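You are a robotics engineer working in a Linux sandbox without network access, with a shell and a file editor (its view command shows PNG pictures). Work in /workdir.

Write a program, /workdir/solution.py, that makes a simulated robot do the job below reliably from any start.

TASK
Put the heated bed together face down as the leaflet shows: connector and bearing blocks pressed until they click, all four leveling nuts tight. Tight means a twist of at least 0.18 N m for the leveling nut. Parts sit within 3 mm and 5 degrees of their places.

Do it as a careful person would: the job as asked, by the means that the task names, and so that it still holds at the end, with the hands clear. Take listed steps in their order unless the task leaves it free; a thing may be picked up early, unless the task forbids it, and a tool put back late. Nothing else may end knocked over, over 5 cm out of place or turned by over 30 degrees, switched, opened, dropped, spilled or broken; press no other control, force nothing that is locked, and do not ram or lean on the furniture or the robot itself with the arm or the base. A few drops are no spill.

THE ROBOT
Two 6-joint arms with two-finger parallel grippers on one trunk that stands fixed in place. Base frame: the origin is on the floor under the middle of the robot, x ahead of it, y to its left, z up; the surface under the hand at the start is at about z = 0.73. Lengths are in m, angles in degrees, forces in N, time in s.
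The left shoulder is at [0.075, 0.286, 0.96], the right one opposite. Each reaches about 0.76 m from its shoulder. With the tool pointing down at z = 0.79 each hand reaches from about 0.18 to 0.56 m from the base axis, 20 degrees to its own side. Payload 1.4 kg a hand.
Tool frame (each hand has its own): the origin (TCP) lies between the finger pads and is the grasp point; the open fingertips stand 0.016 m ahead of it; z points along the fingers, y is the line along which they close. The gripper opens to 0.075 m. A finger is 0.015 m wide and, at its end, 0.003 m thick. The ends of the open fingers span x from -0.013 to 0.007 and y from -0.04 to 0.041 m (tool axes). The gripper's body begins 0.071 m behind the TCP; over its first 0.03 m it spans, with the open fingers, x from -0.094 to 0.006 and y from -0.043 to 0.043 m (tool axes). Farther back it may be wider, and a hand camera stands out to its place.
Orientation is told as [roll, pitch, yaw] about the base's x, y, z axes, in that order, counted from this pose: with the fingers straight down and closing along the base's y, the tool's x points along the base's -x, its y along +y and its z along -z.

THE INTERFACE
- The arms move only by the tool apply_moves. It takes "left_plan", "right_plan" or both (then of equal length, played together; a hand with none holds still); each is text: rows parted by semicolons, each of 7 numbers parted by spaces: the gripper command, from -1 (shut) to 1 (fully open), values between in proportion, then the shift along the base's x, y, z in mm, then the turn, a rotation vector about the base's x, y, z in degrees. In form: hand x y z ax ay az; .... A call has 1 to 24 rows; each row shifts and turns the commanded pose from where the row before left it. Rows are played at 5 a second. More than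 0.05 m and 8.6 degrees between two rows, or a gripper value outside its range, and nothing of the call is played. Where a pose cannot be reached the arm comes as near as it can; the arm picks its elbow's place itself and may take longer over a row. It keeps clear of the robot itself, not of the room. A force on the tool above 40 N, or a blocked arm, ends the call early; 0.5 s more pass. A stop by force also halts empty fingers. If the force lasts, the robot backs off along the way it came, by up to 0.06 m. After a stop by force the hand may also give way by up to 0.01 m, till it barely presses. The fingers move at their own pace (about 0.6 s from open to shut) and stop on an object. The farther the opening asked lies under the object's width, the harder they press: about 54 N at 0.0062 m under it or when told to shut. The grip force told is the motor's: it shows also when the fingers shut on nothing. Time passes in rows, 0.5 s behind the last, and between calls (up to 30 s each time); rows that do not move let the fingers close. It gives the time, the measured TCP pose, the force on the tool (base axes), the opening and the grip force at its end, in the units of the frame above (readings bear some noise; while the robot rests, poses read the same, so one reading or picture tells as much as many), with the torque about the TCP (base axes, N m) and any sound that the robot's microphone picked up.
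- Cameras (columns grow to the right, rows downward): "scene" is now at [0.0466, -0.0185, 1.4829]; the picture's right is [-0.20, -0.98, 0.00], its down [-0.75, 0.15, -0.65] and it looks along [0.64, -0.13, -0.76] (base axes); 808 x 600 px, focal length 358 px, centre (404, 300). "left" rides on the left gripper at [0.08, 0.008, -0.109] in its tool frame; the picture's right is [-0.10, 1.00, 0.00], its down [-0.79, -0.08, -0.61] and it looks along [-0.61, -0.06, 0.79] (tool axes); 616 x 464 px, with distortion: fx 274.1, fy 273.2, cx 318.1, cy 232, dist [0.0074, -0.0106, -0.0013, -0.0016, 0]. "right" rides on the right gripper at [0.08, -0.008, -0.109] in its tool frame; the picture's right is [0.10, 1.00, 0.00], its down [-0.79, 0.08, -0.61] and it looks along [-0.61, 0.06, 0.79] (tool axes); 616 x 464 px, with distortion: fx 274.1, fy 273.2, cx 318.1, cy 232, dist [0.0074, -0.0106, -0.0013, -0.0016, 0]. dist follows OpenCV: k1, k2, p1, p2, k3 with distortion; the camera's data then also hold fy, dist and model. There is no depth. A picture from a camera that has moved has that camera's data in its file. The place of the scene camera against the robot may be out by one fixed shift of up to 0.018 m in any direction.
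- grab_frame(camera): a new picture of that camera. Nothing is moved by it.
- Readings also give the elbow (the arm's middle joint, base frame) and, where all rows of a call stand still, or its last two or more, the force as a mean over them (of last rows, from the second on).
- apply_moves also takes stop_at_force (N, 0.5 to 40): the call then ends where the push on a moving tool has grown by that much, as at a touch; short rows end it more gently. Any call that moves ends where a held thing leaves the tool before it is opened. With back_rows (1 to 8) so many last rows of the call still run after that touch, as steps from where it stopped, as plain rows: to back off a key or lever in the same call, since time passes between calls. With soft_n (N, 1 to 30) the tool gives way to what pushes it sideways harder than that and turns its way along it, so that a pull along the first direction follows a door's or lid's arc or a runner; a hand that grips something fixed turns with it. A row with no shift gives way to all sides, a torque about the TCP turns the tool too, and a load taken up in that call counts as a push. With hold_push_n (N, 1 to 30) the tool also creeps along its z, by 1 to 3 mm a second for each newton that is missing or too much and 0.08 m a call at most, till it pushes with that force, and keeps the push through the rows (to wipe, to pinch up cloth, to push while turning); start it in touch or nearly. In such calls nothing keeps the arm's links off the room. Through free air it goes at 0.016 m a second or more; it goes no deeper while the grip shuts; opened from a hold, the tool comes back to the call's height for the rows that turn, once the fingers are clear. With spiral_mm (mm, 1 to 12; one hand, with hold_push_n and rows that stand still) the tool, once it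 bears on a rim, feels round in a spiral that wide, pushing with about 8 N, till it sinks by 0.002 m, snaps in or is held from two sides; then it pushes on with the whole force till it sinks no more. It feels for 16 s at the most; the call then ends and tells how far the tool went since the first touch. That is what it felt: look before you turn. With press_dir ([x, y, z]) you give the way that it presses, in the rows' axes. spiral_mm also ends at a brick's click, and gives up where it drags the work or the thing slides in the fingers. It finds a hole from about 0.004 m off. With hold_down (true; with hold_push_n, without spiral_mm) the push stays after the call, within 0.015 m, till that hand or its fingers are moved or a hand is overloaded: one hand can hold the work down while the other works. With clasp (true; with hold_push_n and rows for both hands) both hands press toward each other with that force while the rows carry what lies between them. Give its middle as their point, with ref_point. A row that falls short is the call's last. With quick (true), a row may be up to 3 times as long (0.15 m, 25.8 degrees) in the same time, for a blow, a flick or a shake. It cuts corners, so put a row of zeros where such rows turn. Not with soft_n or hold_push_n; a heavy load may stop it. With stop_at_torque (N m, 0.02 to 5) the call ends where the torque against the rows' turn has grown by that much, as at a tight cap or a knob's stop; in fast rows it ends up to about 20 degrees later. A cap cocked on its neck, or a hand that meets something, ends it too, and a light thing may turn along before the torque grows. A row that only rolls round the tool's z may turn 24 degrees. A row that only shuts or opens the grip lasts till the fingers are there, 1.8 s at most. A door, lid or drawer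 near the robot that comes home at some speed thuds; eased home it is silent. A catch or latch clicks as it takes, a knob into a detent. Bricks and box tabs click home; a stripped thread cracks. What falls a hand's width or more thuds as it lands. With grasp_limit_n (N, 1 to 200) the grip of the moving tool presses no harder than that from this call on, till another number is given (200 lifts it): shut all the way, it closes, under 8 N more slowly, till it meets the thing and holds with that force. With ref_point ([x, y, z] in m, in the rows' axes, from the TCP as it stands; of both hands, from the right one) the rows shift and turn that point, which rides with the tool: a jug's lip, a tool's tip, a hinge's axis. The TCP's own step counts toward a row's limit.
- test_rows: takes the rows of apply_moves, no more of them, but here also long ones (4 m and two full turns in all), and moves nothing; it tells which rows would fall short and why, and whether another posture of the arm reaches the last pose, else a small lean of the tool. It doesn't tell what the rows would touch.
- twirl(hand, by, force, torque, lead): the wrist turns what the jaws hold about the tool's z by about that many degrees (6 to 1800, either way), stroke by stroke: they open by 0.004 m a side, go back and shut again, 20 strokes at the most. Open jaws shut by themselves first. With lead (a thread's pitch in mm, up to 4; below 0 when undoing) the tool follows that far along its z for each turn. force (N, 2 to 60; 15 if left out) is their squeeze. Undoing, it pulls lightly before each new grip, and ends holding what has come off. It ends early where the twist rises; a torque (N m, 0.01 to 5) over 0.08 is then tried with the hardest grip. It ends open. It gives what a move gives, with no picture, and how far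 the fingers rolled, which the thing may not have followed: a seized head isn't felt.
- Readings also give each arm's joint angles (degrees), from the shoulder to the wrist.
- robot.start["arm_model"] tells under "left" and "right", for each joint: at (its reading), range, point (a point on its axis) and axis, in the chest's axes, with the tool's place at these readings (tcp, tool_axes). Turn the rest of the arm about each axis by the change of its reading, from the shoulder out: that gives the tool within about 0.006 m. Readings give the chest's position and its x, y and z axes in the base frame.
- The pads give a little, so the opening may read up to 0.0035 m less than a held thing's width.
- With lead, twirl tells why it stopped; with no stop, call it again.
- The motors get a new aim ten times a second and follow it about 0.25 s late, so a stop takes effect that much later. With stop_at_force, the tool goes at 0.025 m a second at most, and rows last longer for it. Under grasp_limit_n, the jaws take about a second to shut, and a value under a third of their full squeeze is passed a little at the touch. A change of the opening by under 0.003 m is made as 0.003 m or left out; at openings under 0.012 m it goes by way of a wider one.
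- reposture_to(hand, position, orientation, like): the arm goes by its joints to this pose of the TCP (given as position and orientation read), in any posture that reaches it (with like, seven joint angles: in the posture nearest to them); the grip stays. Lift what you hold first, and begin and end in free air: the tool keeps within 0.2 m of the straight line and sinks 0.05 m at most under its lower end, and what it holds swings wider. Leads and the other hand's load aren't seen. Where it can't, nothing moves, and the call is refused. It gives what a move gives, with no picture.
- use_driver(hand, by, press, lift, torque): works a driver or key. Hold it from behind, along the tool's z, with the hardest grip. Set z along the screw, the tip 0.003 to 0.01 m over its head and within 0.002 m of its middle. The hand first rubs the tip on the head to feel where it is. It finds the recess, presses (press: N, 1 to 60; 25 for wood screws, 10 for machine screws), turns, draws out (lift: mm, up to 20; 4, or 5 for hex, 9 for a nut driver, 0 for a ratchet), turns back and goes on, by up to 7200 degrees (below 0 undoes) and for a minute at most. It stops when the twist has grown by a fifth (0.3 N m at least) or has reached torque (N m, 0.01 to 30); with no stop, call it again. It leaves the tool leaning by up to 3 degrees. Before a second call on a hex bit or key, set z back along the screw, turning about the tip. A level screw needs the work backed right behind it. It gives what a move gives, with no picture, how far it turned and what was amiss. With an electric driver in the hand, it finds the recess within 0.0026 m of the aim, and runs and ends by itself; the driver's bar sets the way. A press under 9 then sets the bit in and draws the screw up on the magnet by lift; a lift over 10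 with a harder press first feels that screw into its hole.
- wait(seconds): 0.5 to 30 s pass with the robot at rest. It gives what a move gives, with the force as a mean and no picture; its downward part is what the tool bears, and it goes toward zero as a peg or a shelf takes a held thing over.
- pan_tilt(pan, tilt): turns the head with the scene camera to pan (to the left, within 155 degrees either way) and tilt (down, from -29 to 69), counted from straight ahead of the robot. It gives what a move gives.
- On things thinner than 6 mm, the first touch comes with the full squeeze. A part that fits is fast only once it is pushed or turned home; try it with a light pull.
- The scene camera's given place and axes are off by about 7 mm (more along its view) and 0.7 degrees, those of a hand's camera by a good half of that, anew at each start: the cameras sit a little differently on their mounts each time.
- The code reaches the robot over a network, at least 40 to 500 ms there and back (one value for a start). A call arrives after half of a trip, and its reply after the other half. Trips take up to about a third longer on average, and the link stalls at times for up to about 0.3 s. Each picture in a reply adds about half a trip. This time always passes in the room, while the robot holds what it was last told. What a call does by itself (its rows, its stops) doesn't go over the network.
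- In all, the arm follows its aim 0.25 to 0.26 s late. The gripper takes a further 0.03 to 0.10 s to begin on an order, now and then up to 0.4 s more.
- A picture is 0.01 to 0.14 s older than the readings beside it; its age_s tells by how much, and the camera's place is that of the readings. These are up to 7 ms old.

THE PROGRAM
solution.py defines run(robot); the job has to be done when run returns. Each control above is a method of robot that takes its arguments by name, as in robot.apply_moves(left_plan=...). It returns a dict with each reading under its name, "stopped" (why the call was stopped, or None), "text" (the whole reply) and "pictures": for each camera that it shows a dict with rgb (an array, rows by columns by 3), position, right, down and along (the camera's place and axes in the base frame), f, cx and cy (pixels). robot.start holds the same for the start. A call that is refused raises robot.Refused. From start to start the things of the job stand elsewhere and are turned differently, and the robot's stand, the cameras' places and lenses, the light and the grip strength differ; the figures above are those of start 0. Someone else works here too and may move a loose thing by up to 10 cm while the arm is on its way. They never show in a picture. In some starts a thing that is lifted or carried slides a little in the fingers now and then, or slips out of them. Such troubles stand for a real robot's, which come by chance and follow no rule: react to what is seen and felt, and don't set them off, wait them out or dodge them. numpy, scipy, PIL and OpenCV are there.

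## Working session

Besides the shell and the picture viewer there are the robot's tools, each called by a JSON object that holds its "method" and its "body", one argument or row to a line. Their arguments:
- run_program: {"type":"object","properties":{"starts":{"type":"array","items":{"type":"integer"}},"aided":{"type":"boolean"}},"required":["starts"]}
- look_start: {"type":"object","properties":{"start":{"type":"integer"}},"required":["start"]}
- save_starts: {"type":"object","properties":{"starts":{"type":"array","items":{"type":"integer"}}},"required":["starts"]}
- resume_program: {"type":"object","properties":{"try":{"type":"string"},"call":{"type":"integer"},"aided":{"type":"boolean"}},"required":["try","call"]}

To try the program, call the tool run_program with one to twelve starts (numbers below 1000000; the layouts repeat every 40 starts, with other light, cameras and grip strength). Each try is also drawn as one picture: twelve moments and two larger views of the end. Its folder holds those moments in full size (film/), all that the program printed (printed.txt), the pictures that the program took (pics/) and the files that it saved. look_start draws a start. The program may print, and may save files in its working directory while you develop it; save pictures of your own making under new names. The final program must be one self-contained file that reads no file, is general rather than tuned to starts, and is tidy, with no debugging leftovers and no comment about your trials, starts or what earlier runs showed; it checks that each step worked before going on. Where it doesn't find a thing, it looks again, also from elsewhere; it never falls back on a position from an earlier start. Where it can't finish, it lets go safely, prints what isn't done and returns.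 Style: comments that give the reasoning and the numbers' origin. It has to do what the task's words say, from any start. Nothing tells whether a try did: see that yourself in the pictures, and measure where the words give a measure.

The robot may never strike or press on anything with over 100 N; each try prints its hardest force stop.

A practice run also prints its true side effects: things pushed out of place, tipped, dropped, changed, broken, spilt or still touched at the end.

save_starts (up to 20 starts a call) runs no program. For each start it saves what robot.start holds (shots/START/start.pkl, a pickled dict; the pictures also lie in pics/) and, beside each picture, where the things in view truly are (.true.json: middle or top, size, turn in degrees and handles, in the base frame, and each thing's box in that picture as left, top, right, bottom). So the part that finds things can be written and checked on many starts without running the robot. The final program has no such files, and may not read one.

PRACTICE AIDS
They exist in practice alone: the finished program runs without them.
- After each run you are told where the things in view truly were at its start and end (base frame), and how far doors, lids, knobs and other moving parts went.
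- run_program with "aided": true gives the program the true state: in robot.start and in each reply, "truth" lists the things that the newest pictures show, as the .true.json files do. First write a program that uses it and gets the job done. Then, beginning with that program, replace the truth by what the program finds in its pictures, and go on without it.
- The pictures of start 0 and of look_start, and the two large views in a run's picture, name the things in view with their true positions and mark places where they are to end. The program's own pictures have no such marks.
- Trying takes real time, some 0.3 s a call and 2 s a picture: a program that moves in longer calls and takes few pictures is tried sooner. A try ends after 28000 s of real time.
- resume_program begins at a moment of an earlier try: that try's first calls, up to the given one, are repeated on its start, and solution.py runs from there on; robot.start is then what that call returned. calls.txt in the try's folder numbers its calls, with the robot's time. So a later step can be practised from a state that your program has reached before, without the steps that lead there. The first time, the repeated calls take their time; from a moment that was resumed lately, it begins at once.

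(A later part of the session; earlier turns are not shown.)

```bash
cd /workdir; cat src/40_finding.py src/50_moves.py
```

```text
# ---------------------------------------------------------------------------
# Finding the parts: first as spots in a view from above that is put together
# from several pictures, then exactly, by fitting their edges.
# ---------------------------------------------------------------------------

CELL = 2.5 * MM
MAP_X, MAP_Y = np.meshgrid(np.arange(0.17, 0.84, CELL), np.arange(-0.6, 0.6, CELL), indexing="ij")


def from_above(views, heights, images):
    """Lays images(view), a list of them, onto the table's map and averages over the views, the sharper ones
    counting more. Gives the maps, and where any view saw the table."""
    points = np.stack([MAP_X, MAP_Y, heights + 0 * MAP_X], -1).astype(np.float32)
    total, weights = 0, 0
    for view in views:
        pixels, ray = view.project(points).astype(np.float32), view.eye - points
        distance = np.linalg.norm(ray, axis=-1)
        weight = view.shows(pixels) * (ray[..., 2] / distance) ** 3 / distance
        total = total + np.array([sample(image.astype(np.float32), pixels) for image in images(view)]) * weight
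        weights = weights + weight
    return (total / np.maximum(weights, 1e-9)).astype(np.float32), weights > 0.2


def outline_match(image, shape, turns, band):
    """The pose on the map where the image is highest in a band within the shape's outline and lowest in one
    around it, and that contrast."""
    n = int((shape.radius + band) / CELL) + 2
    best, cells = (-np.inf, None), np.stack(np.mgrid[-n:n + 1, -n:n + 1], -1).reshape(-1, 2) * CELL
    for turn in turns:
        points = np.c_[cells, np.full(len(cells), shape.corners[:, 2].min() + 2 * MM)] @ rot_z(turn)
        inside = (shape.distance(points) < 0).reshape(2 * n + 1, -1).astype(np.uint8)
        square = np.ones((2 * round(band / CELL) + 1,) * 2, np.uint8)
        inner, outer = inside - cv2.erode(inside, square), cv2.dilate(inside, square) - inside
        scores = cv2.filter2D(image, -1, (inner / inner.sum() - outer / outer.sum()).astype(np.float32))
        i = np.unravel_index(scores.argmax(), scores.shape)
        best = max(best, (scores[i], pose(rot_z(turn), (MAP_X[i], MAP_Y[i], BOARD_Z))), key=lambda b: b[0])
    return best[::-1]


def find_board(views):
    (green,), _ = from_above(views, BOARD_Z, lambda view: [ramp(view.greenness(), 0.05, 0.15)])
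    T, _ = outline_match(green, BOARD, rad(np.arange(0, 180, 4)), 25 * MM)
    T, contrast = outline_match(green, BOARD, heading(T) + rad(np.arange(-4, 4.1, 0.4)), 8 * MM)
    if contrast < 0.3:
        raise Trouble("the work board is not to be seen")
    return T if T[0, 1] > 0 else T @ pose(rot_z(np.pi))


def ground(board, points):
    """The height of the board or the table under these points."""
    local = apply(inverse(board), points)
    return np.where((np.abs(local[..., :2]) < BOARD_HALF).all(-1), BOARD_Z, TABLE_Z)


def spots(views, board, kinds):
    """For each kind, the places that have its colour and size, as (strength, point), the clearest first."""
    def images(view):
        red, blue, light = view.colours
        return [view.tint(kind) for kind in kinds] + [ramp(blue + 0.15 * red, 0.1, -0.2) * ramp(red, 0.3, 0.5), light]

    def disc(image, inner, outer):
        distance = np.hypot(*np.mgrid[-16:17, -16:17]) * CELL
        kernel = ((distance >= inner) & (distance < outer)).astype(np.float32)
        return cv2.filter2D(image, -1, kernel / kernel.sum())

    heights = ground(board, np.stack([MAP_X, MAP_Y, 0 * MAP_X], -1)) + 10 * MM
    (*maps, brass, light), seen = from_above(views, heights, images)
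    # Just behind the board stands the leaflet, with pictures of all the parts.
    local = apply(inverse(board), np.stack([MAP_X, MAP_Y, 0 * MAP_X], -1))
    seen &= local[..., 1] < 0.185
    found = {}
    for kind, image in zip(kinds, maps):
        if kind is CARRIAGE:
            T, contrast = outline_match(image * seen, kind.shape, rad(np.arange(0, 180, 5)), 10 * MM)
            found[kind] = [(contrast, T[:3, 3] + 12 * MM * UP)]
            continue
        around = disc(image, 1.3 * kind.spot, 2 * kind.spot)
        strength = disc(image, 0, kind.spot) - 1.5 * around
        if kind is NUT:  # shadows are dark, too, but have no brass in the middle
            strength = (strength + around) * ramp(disc(brass, 0, 7 * MM) - disc(brass, 9 * MM, 16 * MM), -0.03, 0.1)
        if kind is CONNECTOR:  # on the white table only its shading gives it away
            even = cv2.medianBlur(np.clip(light * 100 + 128, 0, 255).astype(np.uint8), 21) / 100 - 1.28
            uneven = np.minimum(np.abs(light - even), 0.3).astype(np.float32)
            shading = disc(uneven, 0, 1.3 * kind.spot) - disc(uneven, 2 * kind.spot, 3 * kind.spot)
            strength = np.maximum(strength, 4 * shading * ramp(disc(image, 0, 1.5 * kind.spot), 0.5, 0.8))
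        strength = strength * seen
        peaks = np.argwhere((strength >= cv2.dilate(strength, np.ones((11, 11)))) & (strength > 0.08))
        found[kind] = sorted(((strength[i, j], np.array([MAP_X[i, j], MAP_Y[i, j], heights[i, j]])) for i, j in peaks),
                             key=lambda spot: -spot[0])
    return found


class Sight:
    """One picture, prepared for fitting one kind of part. blockers: (shape, pose) of what may hide it."""

    def __init__(self, view, kind, blockers=()):
        self.view, self.shape, self.blockers = view, kind.shape, blockers
        self.tint = view.tint(kind, 0.8).astype(np.float32)
        self.near_tint = 0.3 + 0.7 * cv2.dilate(self.tint, np.ones((5, 5)))
        smooth = blurred(view.rgb, 0.6)
        self.slopes = [cv2.Sobel(smooth, -1, dx, 1 - dx, scale=1 / 8) for dx in (1, 0)]

    def edges(self, T):
        """The edge points in sight, with their pixels and normals; and which lie on the outline, where the
        normal points outwards."""
        view, eye = self.view, apply(inverse(T), self.view.eye)
        points, tangents = self.shape.edges(eye)
        world = apply(T, points)
        pixels = view.project(world)
        keep = view.shows(pixels) & ~self.shape.hides(points, eye, -0.15 * MM)
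        for shape, place in self.blockers:
            keep &= ~shape.hides(apply(inverse(place), world), apply(inverse(place), view.eye), -0.3 * MM)
        points, tangents, pixels = points[keep], tangents[keep], pixels[keep]
        rays = unit(points - eye)
        sideways = unit(np.cross(rays, tangents))
        normals = unit(view.project(apply(T, points + 0.1 * MM * tangents)) - pixels) @ [[0, -1], [1, 0]]
        normals *= np.sign(((view.project(apply(T, points + 0.1 * MM * sideways)) - pixels) * normals).sum(1))[:, None]
        left, right = (self.shape.hides(points + s * MM * sideways + 0.2 * rays, eye, 0) for s in (1, -1))
        normals[left & ~right] *= -1
        return points, pixels, normals, left != right

    def crossing(self, pixels, normals):
        """How strongly the colour changes across these edges and not along them, 0 to 1."""
        gx, gy = (sample(slope, pixels) for slope in self.slopes)
        nx, ny = normals[..., :1], normals[..., 1:]
        across, along = np.linalg.norm(gx * nx + gy * ny, axis=-1), np.linalg.norm(gx * ny - gy * nx, axis=-1)
        return np.maximum(across - along, 0) / (across + 12) * sample(self.near_tint, pixels)

    def match(self, T, shifts):
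        """How well the part at T fits the picture for each of these shifts in pixels, about 0 to 1."""
        _, pixels, normals, outline = self.edges(T)
        if outline.sum() < 8:
            return np.zeros(len(shifts))
        if len(shifts) > 1:
            pixels, normals, outline = (a[::len(a) // 70 + 1] for a in (pixels, normals, outline))
        at = pixels + shifts[:, None]
        inside, outside = (sample(self.tint, (at + s * normals)[:, outline]) for s in (-2.5, 2.5))
        return self.crossing(at, normals).mean(1) + 0.3 * (inside - 0.7 * outside).mean(1)

    def score(self, T):
        return self.match(T, np.zeros((1, 2)))[0]

    def edge_points(self, T, reach):
        """For each edge point, the clearest change of colour within reach pixels; as a group for fit_pose."""
        points, pixels, normals, _ = self.edges(T)
        s = np.arange(-reach - 0.75, reach + 0.76, 0.25)
        at = pixels[:, None] + normals[:, None] * s[:, None]
        profiles = sample(self.view.rgb, at, cv2.INTER_CUBIC)
        slope = np.linalg.norm(profiles[:, 4:] - profiles[:, :-4], axis=2)
        a, b, c = slope[:, :-2], slope[:, 1:-1], slope[:, 2:]
        worth = ((b >= a) & (b > c) & (b > 7)) * np.sqrt(b) * np.exp(-(s[3:-3] / reach) ** 2)
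        worth = worth * sample(self.near_tint, at[:, 3:-3])
        pick = np.arange(len(points)), worth.argmax(1)
        offset = s[3:-3][pick[1]] + 0.125 * (a - c)[pick] / np.minimum((a - 2 * b + c)[pick], -1e-6)
        found = worth[pick] > 0
        targets = pixels + normals * offset[:, None]
        return self.view, inverse(self.view.pose), points[found], targets[found], normals[found]


def refine(sights, expected, doubt, start=None, reaches=(4, 3, 2, 1.5, 1.5)):
    """The pose that fits the edges best, given its expected value and covariance (about the part's middle);
    and how well it fits."""
    middle = pose(p=sights[0].shape.centre)
    step = np.zeros(6) if start is None else difference(start @ middle, expected @ middle)
    for reach in reaches:
        T = moved(expected @ middle, step) @ inverse(middle)
        groups = [sight.edge_points(T, reach) for sight in sights]
        groups = [(view, into, points - middle[:3, 3], *rest) for view, into, points, *rest in groups]
        step, _, _ = fit_pose(expected @ middle, doubt, step, groups, reach / 3, rounds=2)
    T = moved(expected @ middle, step) @ inverse(middle)
    return T, np.mean([sight.score(T) for sight in sights])


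def spread(shift, turn, axes=np.eye(3), lever=np.zeros(3)):
    """A pose's covariance from its doubts along and about these axes, in mm and degrees.
    lever: from the point about which the thing turns to its middle."""
    A = np.kron(np.eye(2), axes)
    A[:3, 3:] = np.cross(axes.T, lever).T
    return A @ np.diag(np.r_[np.multiply(shift, (MM,) * 3), rad(np.multiply(turn, (1,) * 3))] ** 2) @ A.T


def likely_poses(sights, turns, point, reach, count):
    """Tries the part in each of these turns within reach of the point. Gives the best few poses."""
    centre, tried = sights[0].shape.centre, []
    for R in turns:
        T, score = pose(R, point - R @ centre), 0
        normal, wanted = np.diag([1e-3, 1e-3, 0.02]), np.zeros(3)  # with one picture, the height stays
        for sight in sights:
            size = sight.view.pixel_size(point)
            steps = np.arange(-reach / size, reach / size + 1, 2)
            shifts = np.stack(np.meshgrid(steps, steps), -1).reshape(-1, 2)
            scores = sight.match(T, shifts)
            score += scores.max()
            J = (sight.view.project(point + MM * np.eye(3)) - sight.view.project(point)).T / MM * size
            normal, wanted = normal + J.T @ J, wanted + J.T @ shifts[scores.argmax()] * size
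        tried.append((score, shifted(T, np.linalg.solve(normal, wanted))))
    best = []
    for _, T in sorted(tried, key=lambda t: -t[0]):
        if len(best) < count and all(norm(difference(T, other)[3:]) > rad(16) for other in best):
            best.append(T)
    return best


def board_edge(board, point):
    """How far the point lies outside the board's nearest edge, and that edge's outward direction."""
    local = apply(inverse(board), point)[:2]
    beyond = np.abs(local) - BOARD_HALF
    axis = beyond.argmax()
    return beyond[axis], board[:3, axis] * np.sign(local[axis])


def laid_flat(kind, T):
    """T turned about the part's middle into the rest that it is within 7 degrees of; None if there is none."""
    for rest in kind.rests:
        up = T[:3, :3] @ rest[2]
        if not kind.period and abs(rest[2, 2]) < 0.5:  # a round part may lie on any line of its side
            up = unit(UP - T[:3, 2] * T[2, 2])
        if angle_between(up, UP) < rad(7):
            return turned(T, turn_onto(up, UP), apply(T, kind.shape.centre))
    return None


def headings(kind, rest, step):
    """The turns about the vertical that make a difference to a part that lies this way."""
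    span = kind.period if abs(rest[2, 2]) > 0.99 else np.pi if kind in (SHORT_SPACER, TALL_SPACER) else 2 * np.pi
    return np.arange(0, max(span - 1e-6, 1e-6), step)


def sunk(kind, T, board):
    """Whether the part would stick in the board or the table, by more than both are known to."""
    points = apply(T, kind.shape.points)
    inside = (np.abs(apply(inverse(board), points)[:, :2]) < BOARD_HALF - 6 * MM).all(1)
    return (points[:, 2] < np.where(inside, BOARD_Z, TABLE_Z) - 4 * MM).any()


def fit_part(kind, views, board, point, blockers, thorough):
    """The pose of a part that lies near the point, and how well that fits the pictures. Parts lie flat or lean
    on the board's edge; thorough also tries further from the point, and leaning any way."""
    sights, leans = [Sight(view, kind, blockers) for view in views], [np.eye(3)]
    beyond, outward = board_edge(board, point)
    if thorough:
        leans += [rot(rot_z(a)[0] * rad(27)) for a in rad(np.arange(0, 360, 72))]
    elif abs(beyond) < kind.shape.radius + 6 * MM and kind is not CARRIAGE:
        leans += [rot(np.cross(UP, outward) * rad(lean)) for lean in (18, 36)]
    step, fits = min(rad(15), 4 * MM / kind.shape.radius) * (1.5 if thorough else 1), []
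    for rests in (kind.rests[:1], kind.rests[1:]):  # the other rests are tried unless upright fits beyond doubt
        turns = [lean @ rot_z(turn) @ rest for rest in rests for turn in headings(kind, rest, step) for lean in leans]
        if turns and not any(score > 0.8 for _, score in fits):
            starts = likely_poses(sights, turns, point, (22 if thorough else 11) * MM, 5)
            for T, score in (refine(sights, start, spread(4, 12)) for start in starts):
                fits.append((T, score * (0.6 if sunk(kind, T, board) else 1)))
    T, score = max(fits, key=lambda fit: fit[1])
    flat = laid_flat(kind, T)
    if flat is None:
        return T, score
    # What all but lies flat does lie flat, and then the fit has only three unknowns.
    sink = ground(board, apply(flat, kind.shape.centre)) - lowest(kind, flat)
    flat = shifted(flat, sink * UP * (abs(sink) < 2.5 * MM))
    level = refine(sights, flat, spread((2, 2, 0.7), (0.3, 0.3, 5)), reaches=(2, 1.5, 1.5))
    return level if level[1] > 0.85 * score else (T, score)


# ---------------------------------------------------------------------------
# Getting about. One arm works at a time while the other waits at its side.
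# ---------------------------------------------------------------------------

# The assembly's top is at 0.795; nothing else on the table is as tall.
SAFE_Z = 0.812
# The plate that carries both arms: it reaches 0.16 m ahead, at a height of 0.89 m.
STAND_FRONT, STAND_HALF_WIDTH, STAND_TOP = 0.19, 0.47, 0.93
ARM_STAND = Shape([(0, 165, -450, 450, 880, 910)], step=100)


def tool_axes(azimuth, tilt, lean=0.0):
    """Fingers down with the camera looking towards azimuth, then tilted that way, then leaned sideways."""
    return rot_z(azimuth) @ rot_y(-tilt) @ rot_x(lean) @ POINTING_DOWN


def bearing(arm, point):
    return math.atan2(point[1] - ARM_BASE[arm.side][1], point[0] - ARM_BASE[arm.side][0])


def hand_points(T, opening=FULL_OPENING):
    return apply(T, gripper_points(round(opening / MM))[0])


def hits_stand(points):
    return ((points[:, 0] < STAND_FRONT) & (np.abs(points[:, 1]) < STAND_HALF_WIDTH) & (points[:, 2] < STAND_TOP)).any()


def eased(n):
    """n shares of a way that begins and ends gently."""
    t = np.arange(1, n + 1) / n
    return 0.5 * t + 0.5 * t * t * (3 - 2 * t)


def straight(arm, goal, step=8 * MM, **options):
    """Takes the tool along a straight way, by about that step a row."""
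    start = arm.tool()
    gap = difference(goal, start)
    n = int(max(norm(gap[:3]) / step, norm(gap[3:]) / rad(6))) + 1
    return arm.glide([arm.reach(moved(start, gap * t)) for t in eased(n)], **options)


def upwards(arm, q, height, step):
    """The joints on the way straight up from q; where the reach ends, the shoulder alone does the rest."""
    start, way = arm.tool(arm.state(q)), [q]
    for t in eased(int(height / step) + 1):
        above = arm.solve(shifted(start, height * t * UP), -1.2 * RESERVE)
        if above is None:
            left = start[2, 3] + height * t - arm.tool(arm.state(way[-1]))[2, 3]
            above = way[-1] + np.eye(6)[1] * left / jacobian(arm.side, way[-1])[2, 1]
        way.append(above)
    return way[1:]


def rise(arm, height):
    arm.glide(upwards(arm, arm.q, height, 8 * MM))


def travel(arm, q, load=np.zeros((0, 3))):
    """Goes to these joints over the top of everything. load: the corners of what is held, in the tool's axes."""
    points = np.vstack([gripper_points(round(arm.opening / MM))[0], load])

    def lifted(q, z):
        """The shoulder is drawn back until the hand is high enough, which no reach can hinder."""
        for _ in range(4):
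            T = arm.tool(arm.state(q))
            world = apply(T, points)
            short = max(z - world[:, 2].min(), 0.02 * hits_stand(world))
            if short < 2 * MM:
                break
            q = q - np.eye(6)[1] * short / max(0.2, norm((T[:3, 3] - ARM_BASE[arm.side])[:2]))
        return q

    def risen(q):
        """The way straight up from these joints to the safe height."""
        height = SAFE_Z - apply(arm.tool(arm.state(q)), points)[:, 2].min()
        return [q] + (upwards(arm, q, height, 15 * MM) if height > 4 * MM else [])

    up, down = risen(arm.q), risen(q)[::-1]
    gap = down[0] - up[-1]
    shift = difference(chain(arm.side, down[0])[0], chain(arm.side, up[-1])[0])
    n = int(max(np.abs(gap).max() / rad(6), norm(shift[:3]) / 0.03, norm(shift[3:]) / rad(6))) + 1
    across = [lifted(up[-1] + gap * t, SAFE_Z) for t in eased(n)]
    if not arm.glide(up[1:] + across + down[1:] + [q], free=True):
        raise Trouble(f"the {arm.side} arm was stopped on its way: {arm.reply['stopped']}")
    if arm.adrift or (np.abs(arm.q - q) > 1.5 * LAG + rad(0.5)).any():
        arm.anchor(q)


def park(arm):
    """Beside the table's near corner, out of the scene camera's way and of the other arm's."""
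    out = 1 if arm.side == "left" else -1
    q = arm.reach(pose(tool_axes(out * rad(15), 0), (0.29, out * 0.43, 0.96)))
    if np.abs(q - arm.q).max() > rad(5):
        travel(arm, q)


def viewpoints(arm, point, aside, least):
    """Joints and camera poses that show the point from the safe height and at least that far off, by the angle
    aside clear of the fingertips."""
    out = []
    for turn, tilt in itertools.product(rad(np.arange(-75, 76, 25)), rad(np.arange(-24, 41, 8))):
        T = pose(tool_axes(bearing(arm, point) + turn, tilt))
        eye = (T @ arm.mount)[:3, 3]
        ray = rot(T[:3, 1] * aside) @ unit(-eye)
        nearest = (SAFE_Z + 2 * MM - hand_points(T)[:, 2].min() + eye[2] - point[2]) / max(-ray[2], 0.05)
        for distance in max(nearest, least) + np.array([0, 0.04, 0.09]):
            there = shifted(T, point - distance * ray - eye)
            q = arm.solve(there)
            if distance < 0.45 and q is not None and not hits_stand(hand_points(there)):
                out.append((q, there @ arm.mount))
                break
    return out
```

```bash
cd /workdir; cat src/60_cell.py src/65_survey.py src/70_grasps.py
```

```text
# ---------------------------------------------------------------------------
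# The work place: what is where, and looking.
# ---------------------------------------------------------------------------

class Cell:
    def __init__(self, robot):
        self.robot = robot
        self.arms = {side: Arm(robot, side) for side in SIDES}
        self.gauge = self.board = self.working = None
        self.hold = None     # the part in a hand
        self.loose = []      # the parts that lie about
        self.doubtful = []   # those of them that have to be looked at anew
        self.mounted = []    # the parts that are in place, with their poses on the plate
        self.fixtures = []   # (shape, pose) of what else is in the way
        self.mishaps = []    # (arm, its tool's pose) at which something has gone wrong

    @property
    def plate(self):
        return self.gauge.plate

    def assembly(self, but=None):
        return [(PLATE, self.plate)] + [(p.kind.shape, self.plate @ p.pose) for p in self.mounted if p is not but]

    def things(self, but=None):
        """(shape, pose) of all that is on the table."""
        loose = [(part.kind.shape, part.pose) for part in self.loose if part is not but]
        return [(BOARD, self.board), (LEAFLET, self.board)] + self.fixtures + self.assembly() + loose

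    def nearer_arm(self, point):
        return self.arms["left" if point[1] > 0 else "right"]

    def use(self, arm):
        park(self.arms[SIDES[1 - SIDES.index(arm.side)]])
        self.working = arm
        return arm

    def scene(self):
        for arm in self.arms.values():
            park(arm)
        return View(self.robot.grab_frame(camera="scene")["pictures"]["scene"])

    def snap(self, arm):
        """A hand camera's picture, posed by the arm's model, with the hand's own outline marked."""
        view = View(self.robot.grab_frame(camera=arm.side)["pictures"][arm.side])
        view.arm, view.state, view.opening = arm, arm.state(), arm.opening
        self.mark_hand(view)
        return view

    def mark_hand(self, view):
        view.pose, view.tool = view.arm.camera(view.state), view.arm.tool(view.state)
        view.free[3:-3, 3:-3] = 1
        for side in (1, -1):
            view.cover(apply(view.tool, finger(view.opening, side) * MM), 3 if view.arm.calibrated else 14)
        view.cover(apply(view.tool, np.array(list(itertools.product((-94, 8), (-45, 45), (-58, -75)))) * MM), 6)

    def spot_plate(self):
        """The plate's rough pose from the scene camera, which looks other ways if the plate does not show."""
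        for pan, tilt in ((0, 60), (15, 50), (-15, 68)):
            self.robot.pan_tilt(pan=pan, tilt=tilt)
            view = self.scene()
            T, contrast = search_plate(view)
            if contrast > 0.35:
                return T @ pose(rot_z(socket_side(view, T).argmax() * np.pi / 2))
        raise Trouble("the bed plate is not to be seen")

    def settle_socket(self, views):
        scores = sum(socket_side(view, self.plate) for view in views)
        self.gauge.plate = self.plate @ pose(rot_z(scores.argmax() * np.pi / 2))

    def gauge_poses(self, arm):
        """Joints from which the plate is in view, drawn so that they differ as much as working poses do."""
        random, centre, out = np.random.default_rng(1), self.plate[:3, 3], []
        camera = View(self.robot.start["pictures"][arm.side])
        for _ in range(3000):
            turn, tilt, lean = rad(random.uniform((-80, -25, -25), (80, 35, 25)))
            place = np.r_[centre[:2] + random.uniform((-0.36, -0.33), (0.0, 0.33)), random.uniform(0.85, 0.95)]
            T = pose(tool_axes(bearing(arm, place) + turn, tilt, lean), place)
            camera.pose = T @ arm.mount
            pixel = camera.project(centre)
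            if 130 < pixel[0] < 490 and 60 < pixel[1] < 215 and norm(camera.eye - centre) < 0.4:
                q, points = arm.solve(T, rad(3)), hand_points(T)
                if q is not None and points[:, 2].min() > SAFE_Z + 0.02 and not hits_stand(points - (0.02, 0, 0.02)):
                    out.append(q)
        return out

    def calibrate(self):
        """Shows each camera the plate from nine poses, each as unlike the earlier ones as can be."""
        self.gauge, views = Gauge(self.arms, self.spot_plate()), []
        for arm in self.arms.values():
            poses, visited, good = np.array(self.gauge_poses(self.use(arm))), [], 0
            while good < 9:
                if len(visited) > 16 or not len(poses):
                    raise Trouble(f"the {arm.side} camera does not see the plate well enough")
                weights = (2, 1, 1, 1.5, 1.5, 0.7)  # for how far each joint ranges
                apart = [np.linalg.norm((poses - q) * weights, axis=1) for q in visited]
                worth = np.min(apart, axis=0) if visited else -np.linalg.norm(poses - poses.mean(0), axis=1) * 5
                visited.append(poses[(worth - 0.15 * np.abs(poses - arm.q).max(1)).argmax()])
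                travel(arm, visited[-1])
                views.append(self.snap(arm))
                good += bool(self.gauge.update(arm, views[-1]))
            arm.calibrated = True
        # The first pictures were weighed about a poor guess, so all are gone through once more.
        self.gauge.forget()
        for view in views:
            self.mark_hand(view)
            self.gauge.update(view.arm, view)
        for view in views:
            self.mark_hand(view)
        self.settle_socket(views)
        self.board = find_board(views)

    def look(self, arm, held=(), **options):
        """A picture from where the arm is; the plate, if in view, sets it and the arm's model right.
        held: (shape, pose) of what is in the hand."""
        view = self.snap(arm)
        covers = [(PLATE, pose(p=-2 * MM * UP))] + [(part.kind.shape, part.pose) for part in self.mounted]
        covers += [(shape, inverse(self.plate) @ T) for shape, T in held]
        carriage = next((part.pose for part in self.mounted if part.kind is CARRIAGE), None)
        view.on_plate = self.gauge.update(arm, view, covers, carriage, **options)
        return view

    def look_at(self, arm, point, earlier=(), distance=0.0):
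        """A picture of the point from a side that the earlier pictures did not take: a close one, or from that
        distance one of all around it."""
        screens = [(shape, inverse(T)) for shape, T in self.assembly()
                   if shape.distance(apply(inverse(T), [point]))[0] > 4 * MM]

        def cost(option):
            q, eye = option[0], option[1][:3, 3]
            apart = min([angle_between(eye - point, view.eye - point) for view in earlier] + [rad(50)])
            hidden = any(shape.hides(apply(T, [point]), apply(T, eye), 3 * MM)[0] for shape, T in screens)
            slant = abs(angle_between(eye - point, UP) - rad(20 if distance else 35))
            return norm(eye - point) + 0.1 * slant - 0.3 * apart + 0.03 * norm(q - arm.q) + 0.3 * hidden

        for aside in rad([22, 8] if distance else [8, 28]):
            options = viewpoints(arm, point, aside, distance)
            if options:
                travel(self.use(arm), min(options, key=cost)[0])
                return self.look(arm)
        raise Trouble(f"the {arm.side} camera cannot be brought near {point.round(2)}")

    def check_plate(self):
        """Makes sure where the plate lies, even if it has been moved far."""
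        for shift, turn in ((3, 3), (12, 8), (12, 3)):
            anew = (shift, turn) == (12, 3)
            if anew:
                T = self.spot_plate()
                quarters = round((heading(self.plate) - heading(T)) / (np.pi / 2))
                self.gauge.plate = T @ pose(rot_z(quarters * np.pi / 2))
            self.gauge.loosen(shift * MM, rad(turn))
            views, centre = [], self.plate[:3, 3]
            for _ in range(2):
                views.append(self.look_at(self.nearer_arm(centre), centre, views, 0.26))
            if all(view.on_plate for view in views):
                if anew and not self.mounted:
                    self.settle_socket(views)
                return
        raise Trouble("the bed plate is not to be made out")


# ---------------------------------------------------------------------------
# Keeping track of the loose parts, which may also be dropped or moved by others.
# ---------------------------------------------------------------------------

FITS = 0.38  # a part's edges match with 0.5 to 1, anything else with under 0.2


def missing(cell, kind):
    return kind.count - sum(part.kind is kind for part in cell.loose + cell.mounted)


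def known_parts(cell):
    return cell.loose + [Part(part.kind, cell.plate @ part.pose) for part in cell.mounted]


def examine(cell, kind, point, thorough=False):
    """Looks closely at the point from two sides. If that leaves a doubt, or with thorough shows nothing, also from
    a third. A part of this kind that is there is entered among the loose ones and returned."""
    arm = cell.nearer_arm(point)
    blockers = [(shape, T) for shape, T in cell.assembly() if norm(T[:3, 3] - point) < shape.radius + 0.06]
    views = [cell.look_at(arm, point)]
    for last in (False, True):
        views.append(cell.look_at(arm, point, views))
        T, score = fit_part(kind, views, cell.board, point, blockers, last)
        part = Part(kind, T)
        P('examine', kind.name, last, score, point * 1e3, part.centre * 1e3, 'tilt', deg(angle_between(T[:3, 2], UP)), truth_gap(cell, part)); shot(views[-1], kind, T, f'ex {score:.2f}')  #D
        if any(p.kind is kind and norm(p.centre - part.centre) < 10 * MM for p in known_parts(cell)):
            return None
        if score > (FITS if last else FITS + 0.1):
            cell.loose.append(part)
            if kind is CARRIAGE and not cell.fixtures:
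                cell.fixtures.append((RAILS, T))
            return part
        if score < 0.22 and not thorough:
            break
    return None


def overview(cell, attempt):
    """Three wide pictures of each half of the board and what lies round it; at each attempt from elsewhere."""
    random, views = np.random.default_rng(attempt), []
    for out, arm in zip((-1, 1), cell.arms.values()):
        for x, y in ((0.08, -0.14), (0.31, -0.13), (0.2, 0.08)):
            point = apply(cell.board, np.r_[(out * x, y) + random.uniform(-0.06, 0.06, 2) * (attempt > 0), 0])
            point[0] = max(point[0], 0.28)
            if viewpoints(arm, point, rad(22), 0.3):
                views.append(cell.look_at(arm, point, distance=0.3))
    return views


def survey(cell, attempts=2):
    """Brings the list of loose parts up to date. Parts that still show where they were are taken as unmoved."""
    for attempt in range(len(cell.mishaps), len(cell.mishaps) + attempts):
        kinds = [kind for kind in KINDS if sum(part.kind is kind for part in cell.mounted) < kind.count]
        found = spots(overview(cell, attempt), cell.board, kinds) if kinds else {}
        for kind, candidates in found.items():
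            places = [point for _, point in candidates]
            P('spots', kind.name, [(round(float(s), 2), *(p[:2] * 1e3).round().astype(int).tolist()) for s, p in candidates[:kind.count + 2]])  #D
            for part in [part for part in cell.loose if part.kind is kind]:
                if part in cell.doubtful or all(norm((point - part.centre)[:2]) > 15 * MM for point in places):
                    cell.loose.remove(part)
                    places.insert(0, part.centre)
            misses = []
            for point in places:
                taken = [p for p in known_parts(cell) if norm((p.centre - point)[:2]) < (p.kind.spot or 0.02) + 5 * MM]
                if missing(cell, kind) and len(misses) < 4 and not taken:
                    if all(norm(point - other) > 10 * MM for other in misses):
                        if not examine(cell, kind, point, thorough=attempt > 0):
                            misses.append(point)
        cell.doubtful = []
        if not any(missing(cell, kind) for kind in KINDS):
            return


# ---------------------------------------------------------------------------
# Choosing how to hold a part. One grip has to suit both where it lies and where
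# it goes; if none does, the part is set down in between, the other way up, turned,
# or where the other arm can take it.
# ---------------------------------------------------------------------------

class Terrain:
    """What stands on the table, as maps with cells of 1 mm: for each height, how far it is to the nearest thing
    that reaches higher. Things count as solid right down, so where the hand has room it can also come and go
    straight from above. things: (shape, pose)."""

    CORNER, CELLS = np.array([0.05, -0.65]), (850, 1300)

    def __init__(self, things):
        solids = [apply(T, solid) for shape, T in [*things, (ARM_STAND, np.eye(4))] for solid in shape.solids]
        tops = np.array([max(round(2 * solid[:, 2].max() / MM) * MM / 2, TABLE_Z + MM) for solid in solids])
        self.levels, free = np.r_[TABLE_Z, np.unique(tops)], np.ones(self.CELLS, np.uint8)
        self.maps = np.zeros((len(self.levels) + 1, *self.CELLS), np.uint8)  # in half mm
        self.maps[-1] = 255
        for i in range(len(self.levels) - 1, 0, -1):
            for solid in itertools.compress(solids, tops == self.levels[i]):
                outline = ((solid[:, :2] - self.CORNER)[:, ::-1] / MM * 16).round().astype(np.int32, order="C")
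                cv2.fillConvexPoly(free, cv2.convexHull(outline), 0, shift=4)
            self.maps[i] = cv2.convertScaleAbs(cv2.distanceTransform(free, cv2.DIST_L2, 5), alpha=2)

    def distance(self, points):
        cells = np.clip(((points[..., :2] - self.CORNER) / MM).round(), 0, np.subtract(self.CELLS, 1)).astype(int)
        return self.maps[np.searchsorted(self.levels, points[..., 2]), cells[..., 0], cells[..., 1]] * (MM / 2)

    def room(self, tools, opening):
        """For an array of tool poses, by how much the hand could be off sideways without touching anything."""
        points, beside, below = gripper_points(round(opening / MM))
        rooms = []
        for T in np.array_split(np.asarray(tools), len(tools) // 1000 + 1):
            world = points @ T[:, :3, :3].transpose(0, 2, 1) + T[:, None, :3, 3] - below[:, None] * UP
            rooms.append((self.distance(world) - beside).min(1))
        return np.concatenate(rooms)

    def best_opening(self, T, width):
        """The opening that leaves the fingers most room inside and outside, and that room."""
        openings = np.minimum(width + np.array([4, 6, 8, 11, 14, 18, 23, 28]) * MM, FULL_OPENING)
        rooms = np.array([self.room([T], opening)[0] for opening in openings])
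        best = (rooms + 0.1 * openings).argmax()
        return openings[best], rooms[best]


class Grips:
    """All ways to pinch a kind of part, as arrays by pinch and by the tool's tilt about the closing line.
    tool: the tool's pose on the part. point, width: what is pinched. cost: less is firmer."""

    TILTS = rad(np.arange(0, 360, 6))

    def __init__(self, kind):
        pinches = []
        for turn, width, points in kind.holds:
            skin, _, _ = gripper_points(round(width + 6))
            for (point, cost), side, past in itertools.product(points.items(), (0, 180), (2.5, 4.5, 7, 10)):
                if side and not kind.period:
                    continue
                axes = [tool_axes(rad(turn + side), tilt) for tilt in self.TILTS]
                tools = np.array([pose(R, (point - (16 - past) * R[:, 2]) * MM) for R in axes])  # tips that far past
                clear = [kind.shape.distance(apply(T, skin)).min() > 2 * MM for T in tools]
                pinches.append((tools, np.array(point) * MM, width * MM, np.where(clear, cost + 4 / past, np.inf)))
        self.tool, self.point, self.width, self.cost = map(np.array, zip(*pinches))


grips_for = functools.lru_cache(None)(Grips)


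def twins(kind, T):
    """The poses in which the part looks the same as at T. For round parts, those with their y about level."""
    if not kind.period:
        T = T @ pose(rot_z(math.atan2(T[2, 1], T[2, 0])))
    poses = [T @ pose(rot_z(turn)) for turn in np.arange(0, 2 * np.pi - 1e-6, kind.period or rad(15))]
    if kind in (SHORT_SPACER, TALL_SPACER) and T[2, 2] < 0.9:
        poses += [P @ pose(rot_x(np.pi), 2 * kind.shape.centre) for P in poses]
    return [P for P in poses if kind.period or abs(P[2, 1]) < 0.25]


def posture_costs(arm, tools):
    """For an array of tool poses: infinite unless the arm can be there and 35 mm above; else a cost that grows
    near the joints' limits, and as the wrist leaves its stiffest place, which is over the fingertips."""
    q = np.array([arm.joints(tools), arm.joints(shifted(tools, 35 * MM * UP))])
    spare = np.nan_to_num(np.minimum(q - JOINT_LOW, JOINT_HIGH - q), nan=-1).min(0)
    slant = np.arccos(np.clip(-tools[:, 2, :3] @ unit(WRIST_TO_TCP), -1, 1))
    costs = (np.exp(-spare / rad(12)).sum(1) + (slant / rad(30)) ** 2 + (q[0, :, 4] / rad(45)) ** 2
             + (tools[:, 2, 1] / 0.2) ** 2)
    return np.where((spare > 0).all(1), costs, np.inf)


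def stance_costs(cell, kind, poses, terrain, gaps, weight):
    """What it costs to have the hand on the part at these poses, by arm, pose, pinch and tilt.
    gaps: between pad and part, in mm; the best counts. weight: how much the arm's posture matters."""
    grips, poses = grips_for(kind), np.array(poses)
    costs = np.full((2, len(poses), *grips.cost.shape), np.inf, np.float32)
    for i, (tools, width) in enumerate(zip(grips.tool, grips.width)):
        # Beyond a tilt of 53 degrees the camera is in the table.
        upward = poses[:, 2, :3] @ tools[:, :3, 1:3]
        tilt, at = np.nonzero((upward[..., 1] < -0.6) & (np.abs(upward[..., 0]) < 0.55) & (grips.cost[i, :, None] < 99))
        T = poses[at] @ tools[tilt]
        postures = np.array([posture_costs(arm, T) * weight for arm in cell.arms.values()])
        for arm, failed in cell.mishaps[-4:]:
            postures[SIDES.index(arm.side)] += (T[:, :3, :3] * failed[:3, :3]).sum((1, 2)) > 1 + 2 * math.cos(rad(20))
        some = np.isfinite(postures).any(0)
        room = np.max([terrain.room(T[some], min(width + 2 * gap * MM, FULL_OPENING)) for gap in gaps], axis=0)
        tight = np.where(room > MM, 3 * np.exp((MM - room) / (1.5 * MM)) + 0.5 * np.exp(-room / (8 * MM)), np.inf)
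        costs[:, at[some], i, tilt[some]] = postures[:, some] + tight
    return costs


def free_places(cell, kind, terrain):
    """Level places with room around them, spread over what the arms reach well. They are on the board or on
    the 9 cm of table before it, as other things may lie further off."""
    local = np.stack(np.meshgrid(np.arange(-0.34, 0.341, 0.01), np.arange(-0.24, 0.141, 0.01), 0), -1).reshape(-1, 3)
    points = apply(cell.board, local)
    points[:, 2] = ground(cell.board, points)
    room = terrain.distance(points + MM * UP) - kind.shape.radius
    usable = (np.abs((np.abs(local[:, :2]) - BOARD_HALF).max(1)) > kind.shape.radius + 8 * MM) & (room > 14 * MM)
    # The white connector is seen better on the board than on the white table.
    costs = np.where(usable, -2 * np.minimum(room, 0.05) + 0.02 * (kind is CONNECTOR) * (points[:, 2] < BOARD_Z), 9)
    wishes = [(0.33, 0)] + [(x, out * y) for x, y in ((0.36, 0.08), (0.34, 0.2), (0.45, 0.22), (0.42, 0.34))
                            for out in (1, -1)]
    best = {(costs + np.linalg.norm(points[:, :2] - wish, axis=1)).argmin() for wish in wishes}
    return [points[i] for i in sorted(best) if usable[i]]


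def stations(cell, kind, terrain):
    """The poses in which a part can be set down; and for each the number of its station, which twins share."""
    poses, numbers = [], []
    for place, rest in itertools.product(free_places(cell, kind, terrain), kind.rests):
        for turn in headings(kind, rest, rad(30)):
            T = pose(rot_z(turn) @ rest)
            T = shifted(T, place - np.r_[apply(T, kind.shape.centre)[:2], lowest(kind, T)])
            number = len(poses)
            poses += twins(kind, T)
            numbers += [number] * (len(poses) - number)
    return np.array(poses), np.array(numbers)


class Carry:
    """One move of a part. start, goal: its poses. final: the goal is the one asked for, not a station."""

    def __init__(self, arm, grips, pinch, tilt, start, goal, final, cost):
        self.arm, self.start, self.goal, self.final, self.cost = arm, start, goal, final, cost
        self.tool, self.point, self.width = grips.tool[pinch, tilt], grips.point[pinch], grips.width[pinch]


# The hand can tilt by 48 degrees one way and 36 the other before it meets the table, not quite enough to stand
# a part up. So a part may be set down leaning by one or two steps of tilt, from which it drops onto its foot.
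LEANS = {0: 0.0, 1: 0.6, -1: 0.6, 2: 1.8, -2: 1.8}


def next_carry(cell, part, goals=None, reserved=(), regrip_cost=1.5):
    """The first carry on the cheapest way to one of the goal poses, by way of three stations at most. Without
    goals, the part only has to get off the reserved things."""
    kind, grips, starts = part.kind, grips_for(part.kind), twins(part.kind, part.pose)
    takes = stance_costs(cell, kind, starts, Terrain(cell.things()), (4, 7, 11), 0.4)
    terrain = Terrain(cell.things(part) + list(reserved))
    finals = stance_costs(cell, kind, goals, terrain, (2,), 1.0) if goals else np.full_like(takes, np.inf)
    first, direct = takes.min(1) + grips.cost, finals.min(1)
    onward = direct  # by arm and grip: the cost of all that follows once the part is held that way
    if not (first + direct).min() < (direct + grips.cost).min() + regrip_cost + 1.5:
        poses, numbers = stations(cell, kind, terrain)
        if len(poses):
            stances = stance_costs(cell, kind, poses, terrain, (8,), 0.4)
            puts = functools.reduce(np.minimum, (np.roll(stances, -lean, -1) + cost for lean, cost in LEANS.items()))
            puts += np.where(poses[:, 2, 2] > 0.99, regrip_cost, regrip_cost + 0.5)[:, None, None]
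            for _ in range(3):
                rest = np.full(len(poses), np.inf if goals else 0.0)
                np.minimum.at(rest, numbers, (stances + (grips.cost + onward)[:, None]).min((0, 2, 3)))
                via = puts + rest[numbers, None, None].astype(np.float32)
                onward = np.minimum(direct, via.min(1))
    a, pinch, tilt = best = np.unravel_index((first + onward).argmin(), first.shape)
    if not np.isfinite((first + onward)[best]):
        raise Trouble(f"no grip brings the {kind.name} to its place")
    final = bool(direct[best] <= onward[best])
    if final:
        goal = goals[finals[a, :, pinch, tilt].argmin()]
    else:
        at = via[a, :, pinch, tilt].argmin()
        lean = min(LEANS, key=lambda n: stances[a, at, pinch, (tilt + n) % len(Grips.TILTS)] + LEANS[n])
        goal = poses[at] @ grips.tool[pinch, (tilt + lean) % len(Grips.TILTS)] @ inverse(grips.tool[pinch, tilt])
        goal = shifted(goal, (lowest(kind, poses[at]) - lowest(kind, goal)) * UP)
    start = starts[takes[a, :, pinch, tilt].argmin()]
    return Carry(cell.arms[SIDES[a]], grips, pinch, tilt, start, goal, final, (first + onward)[best])
```

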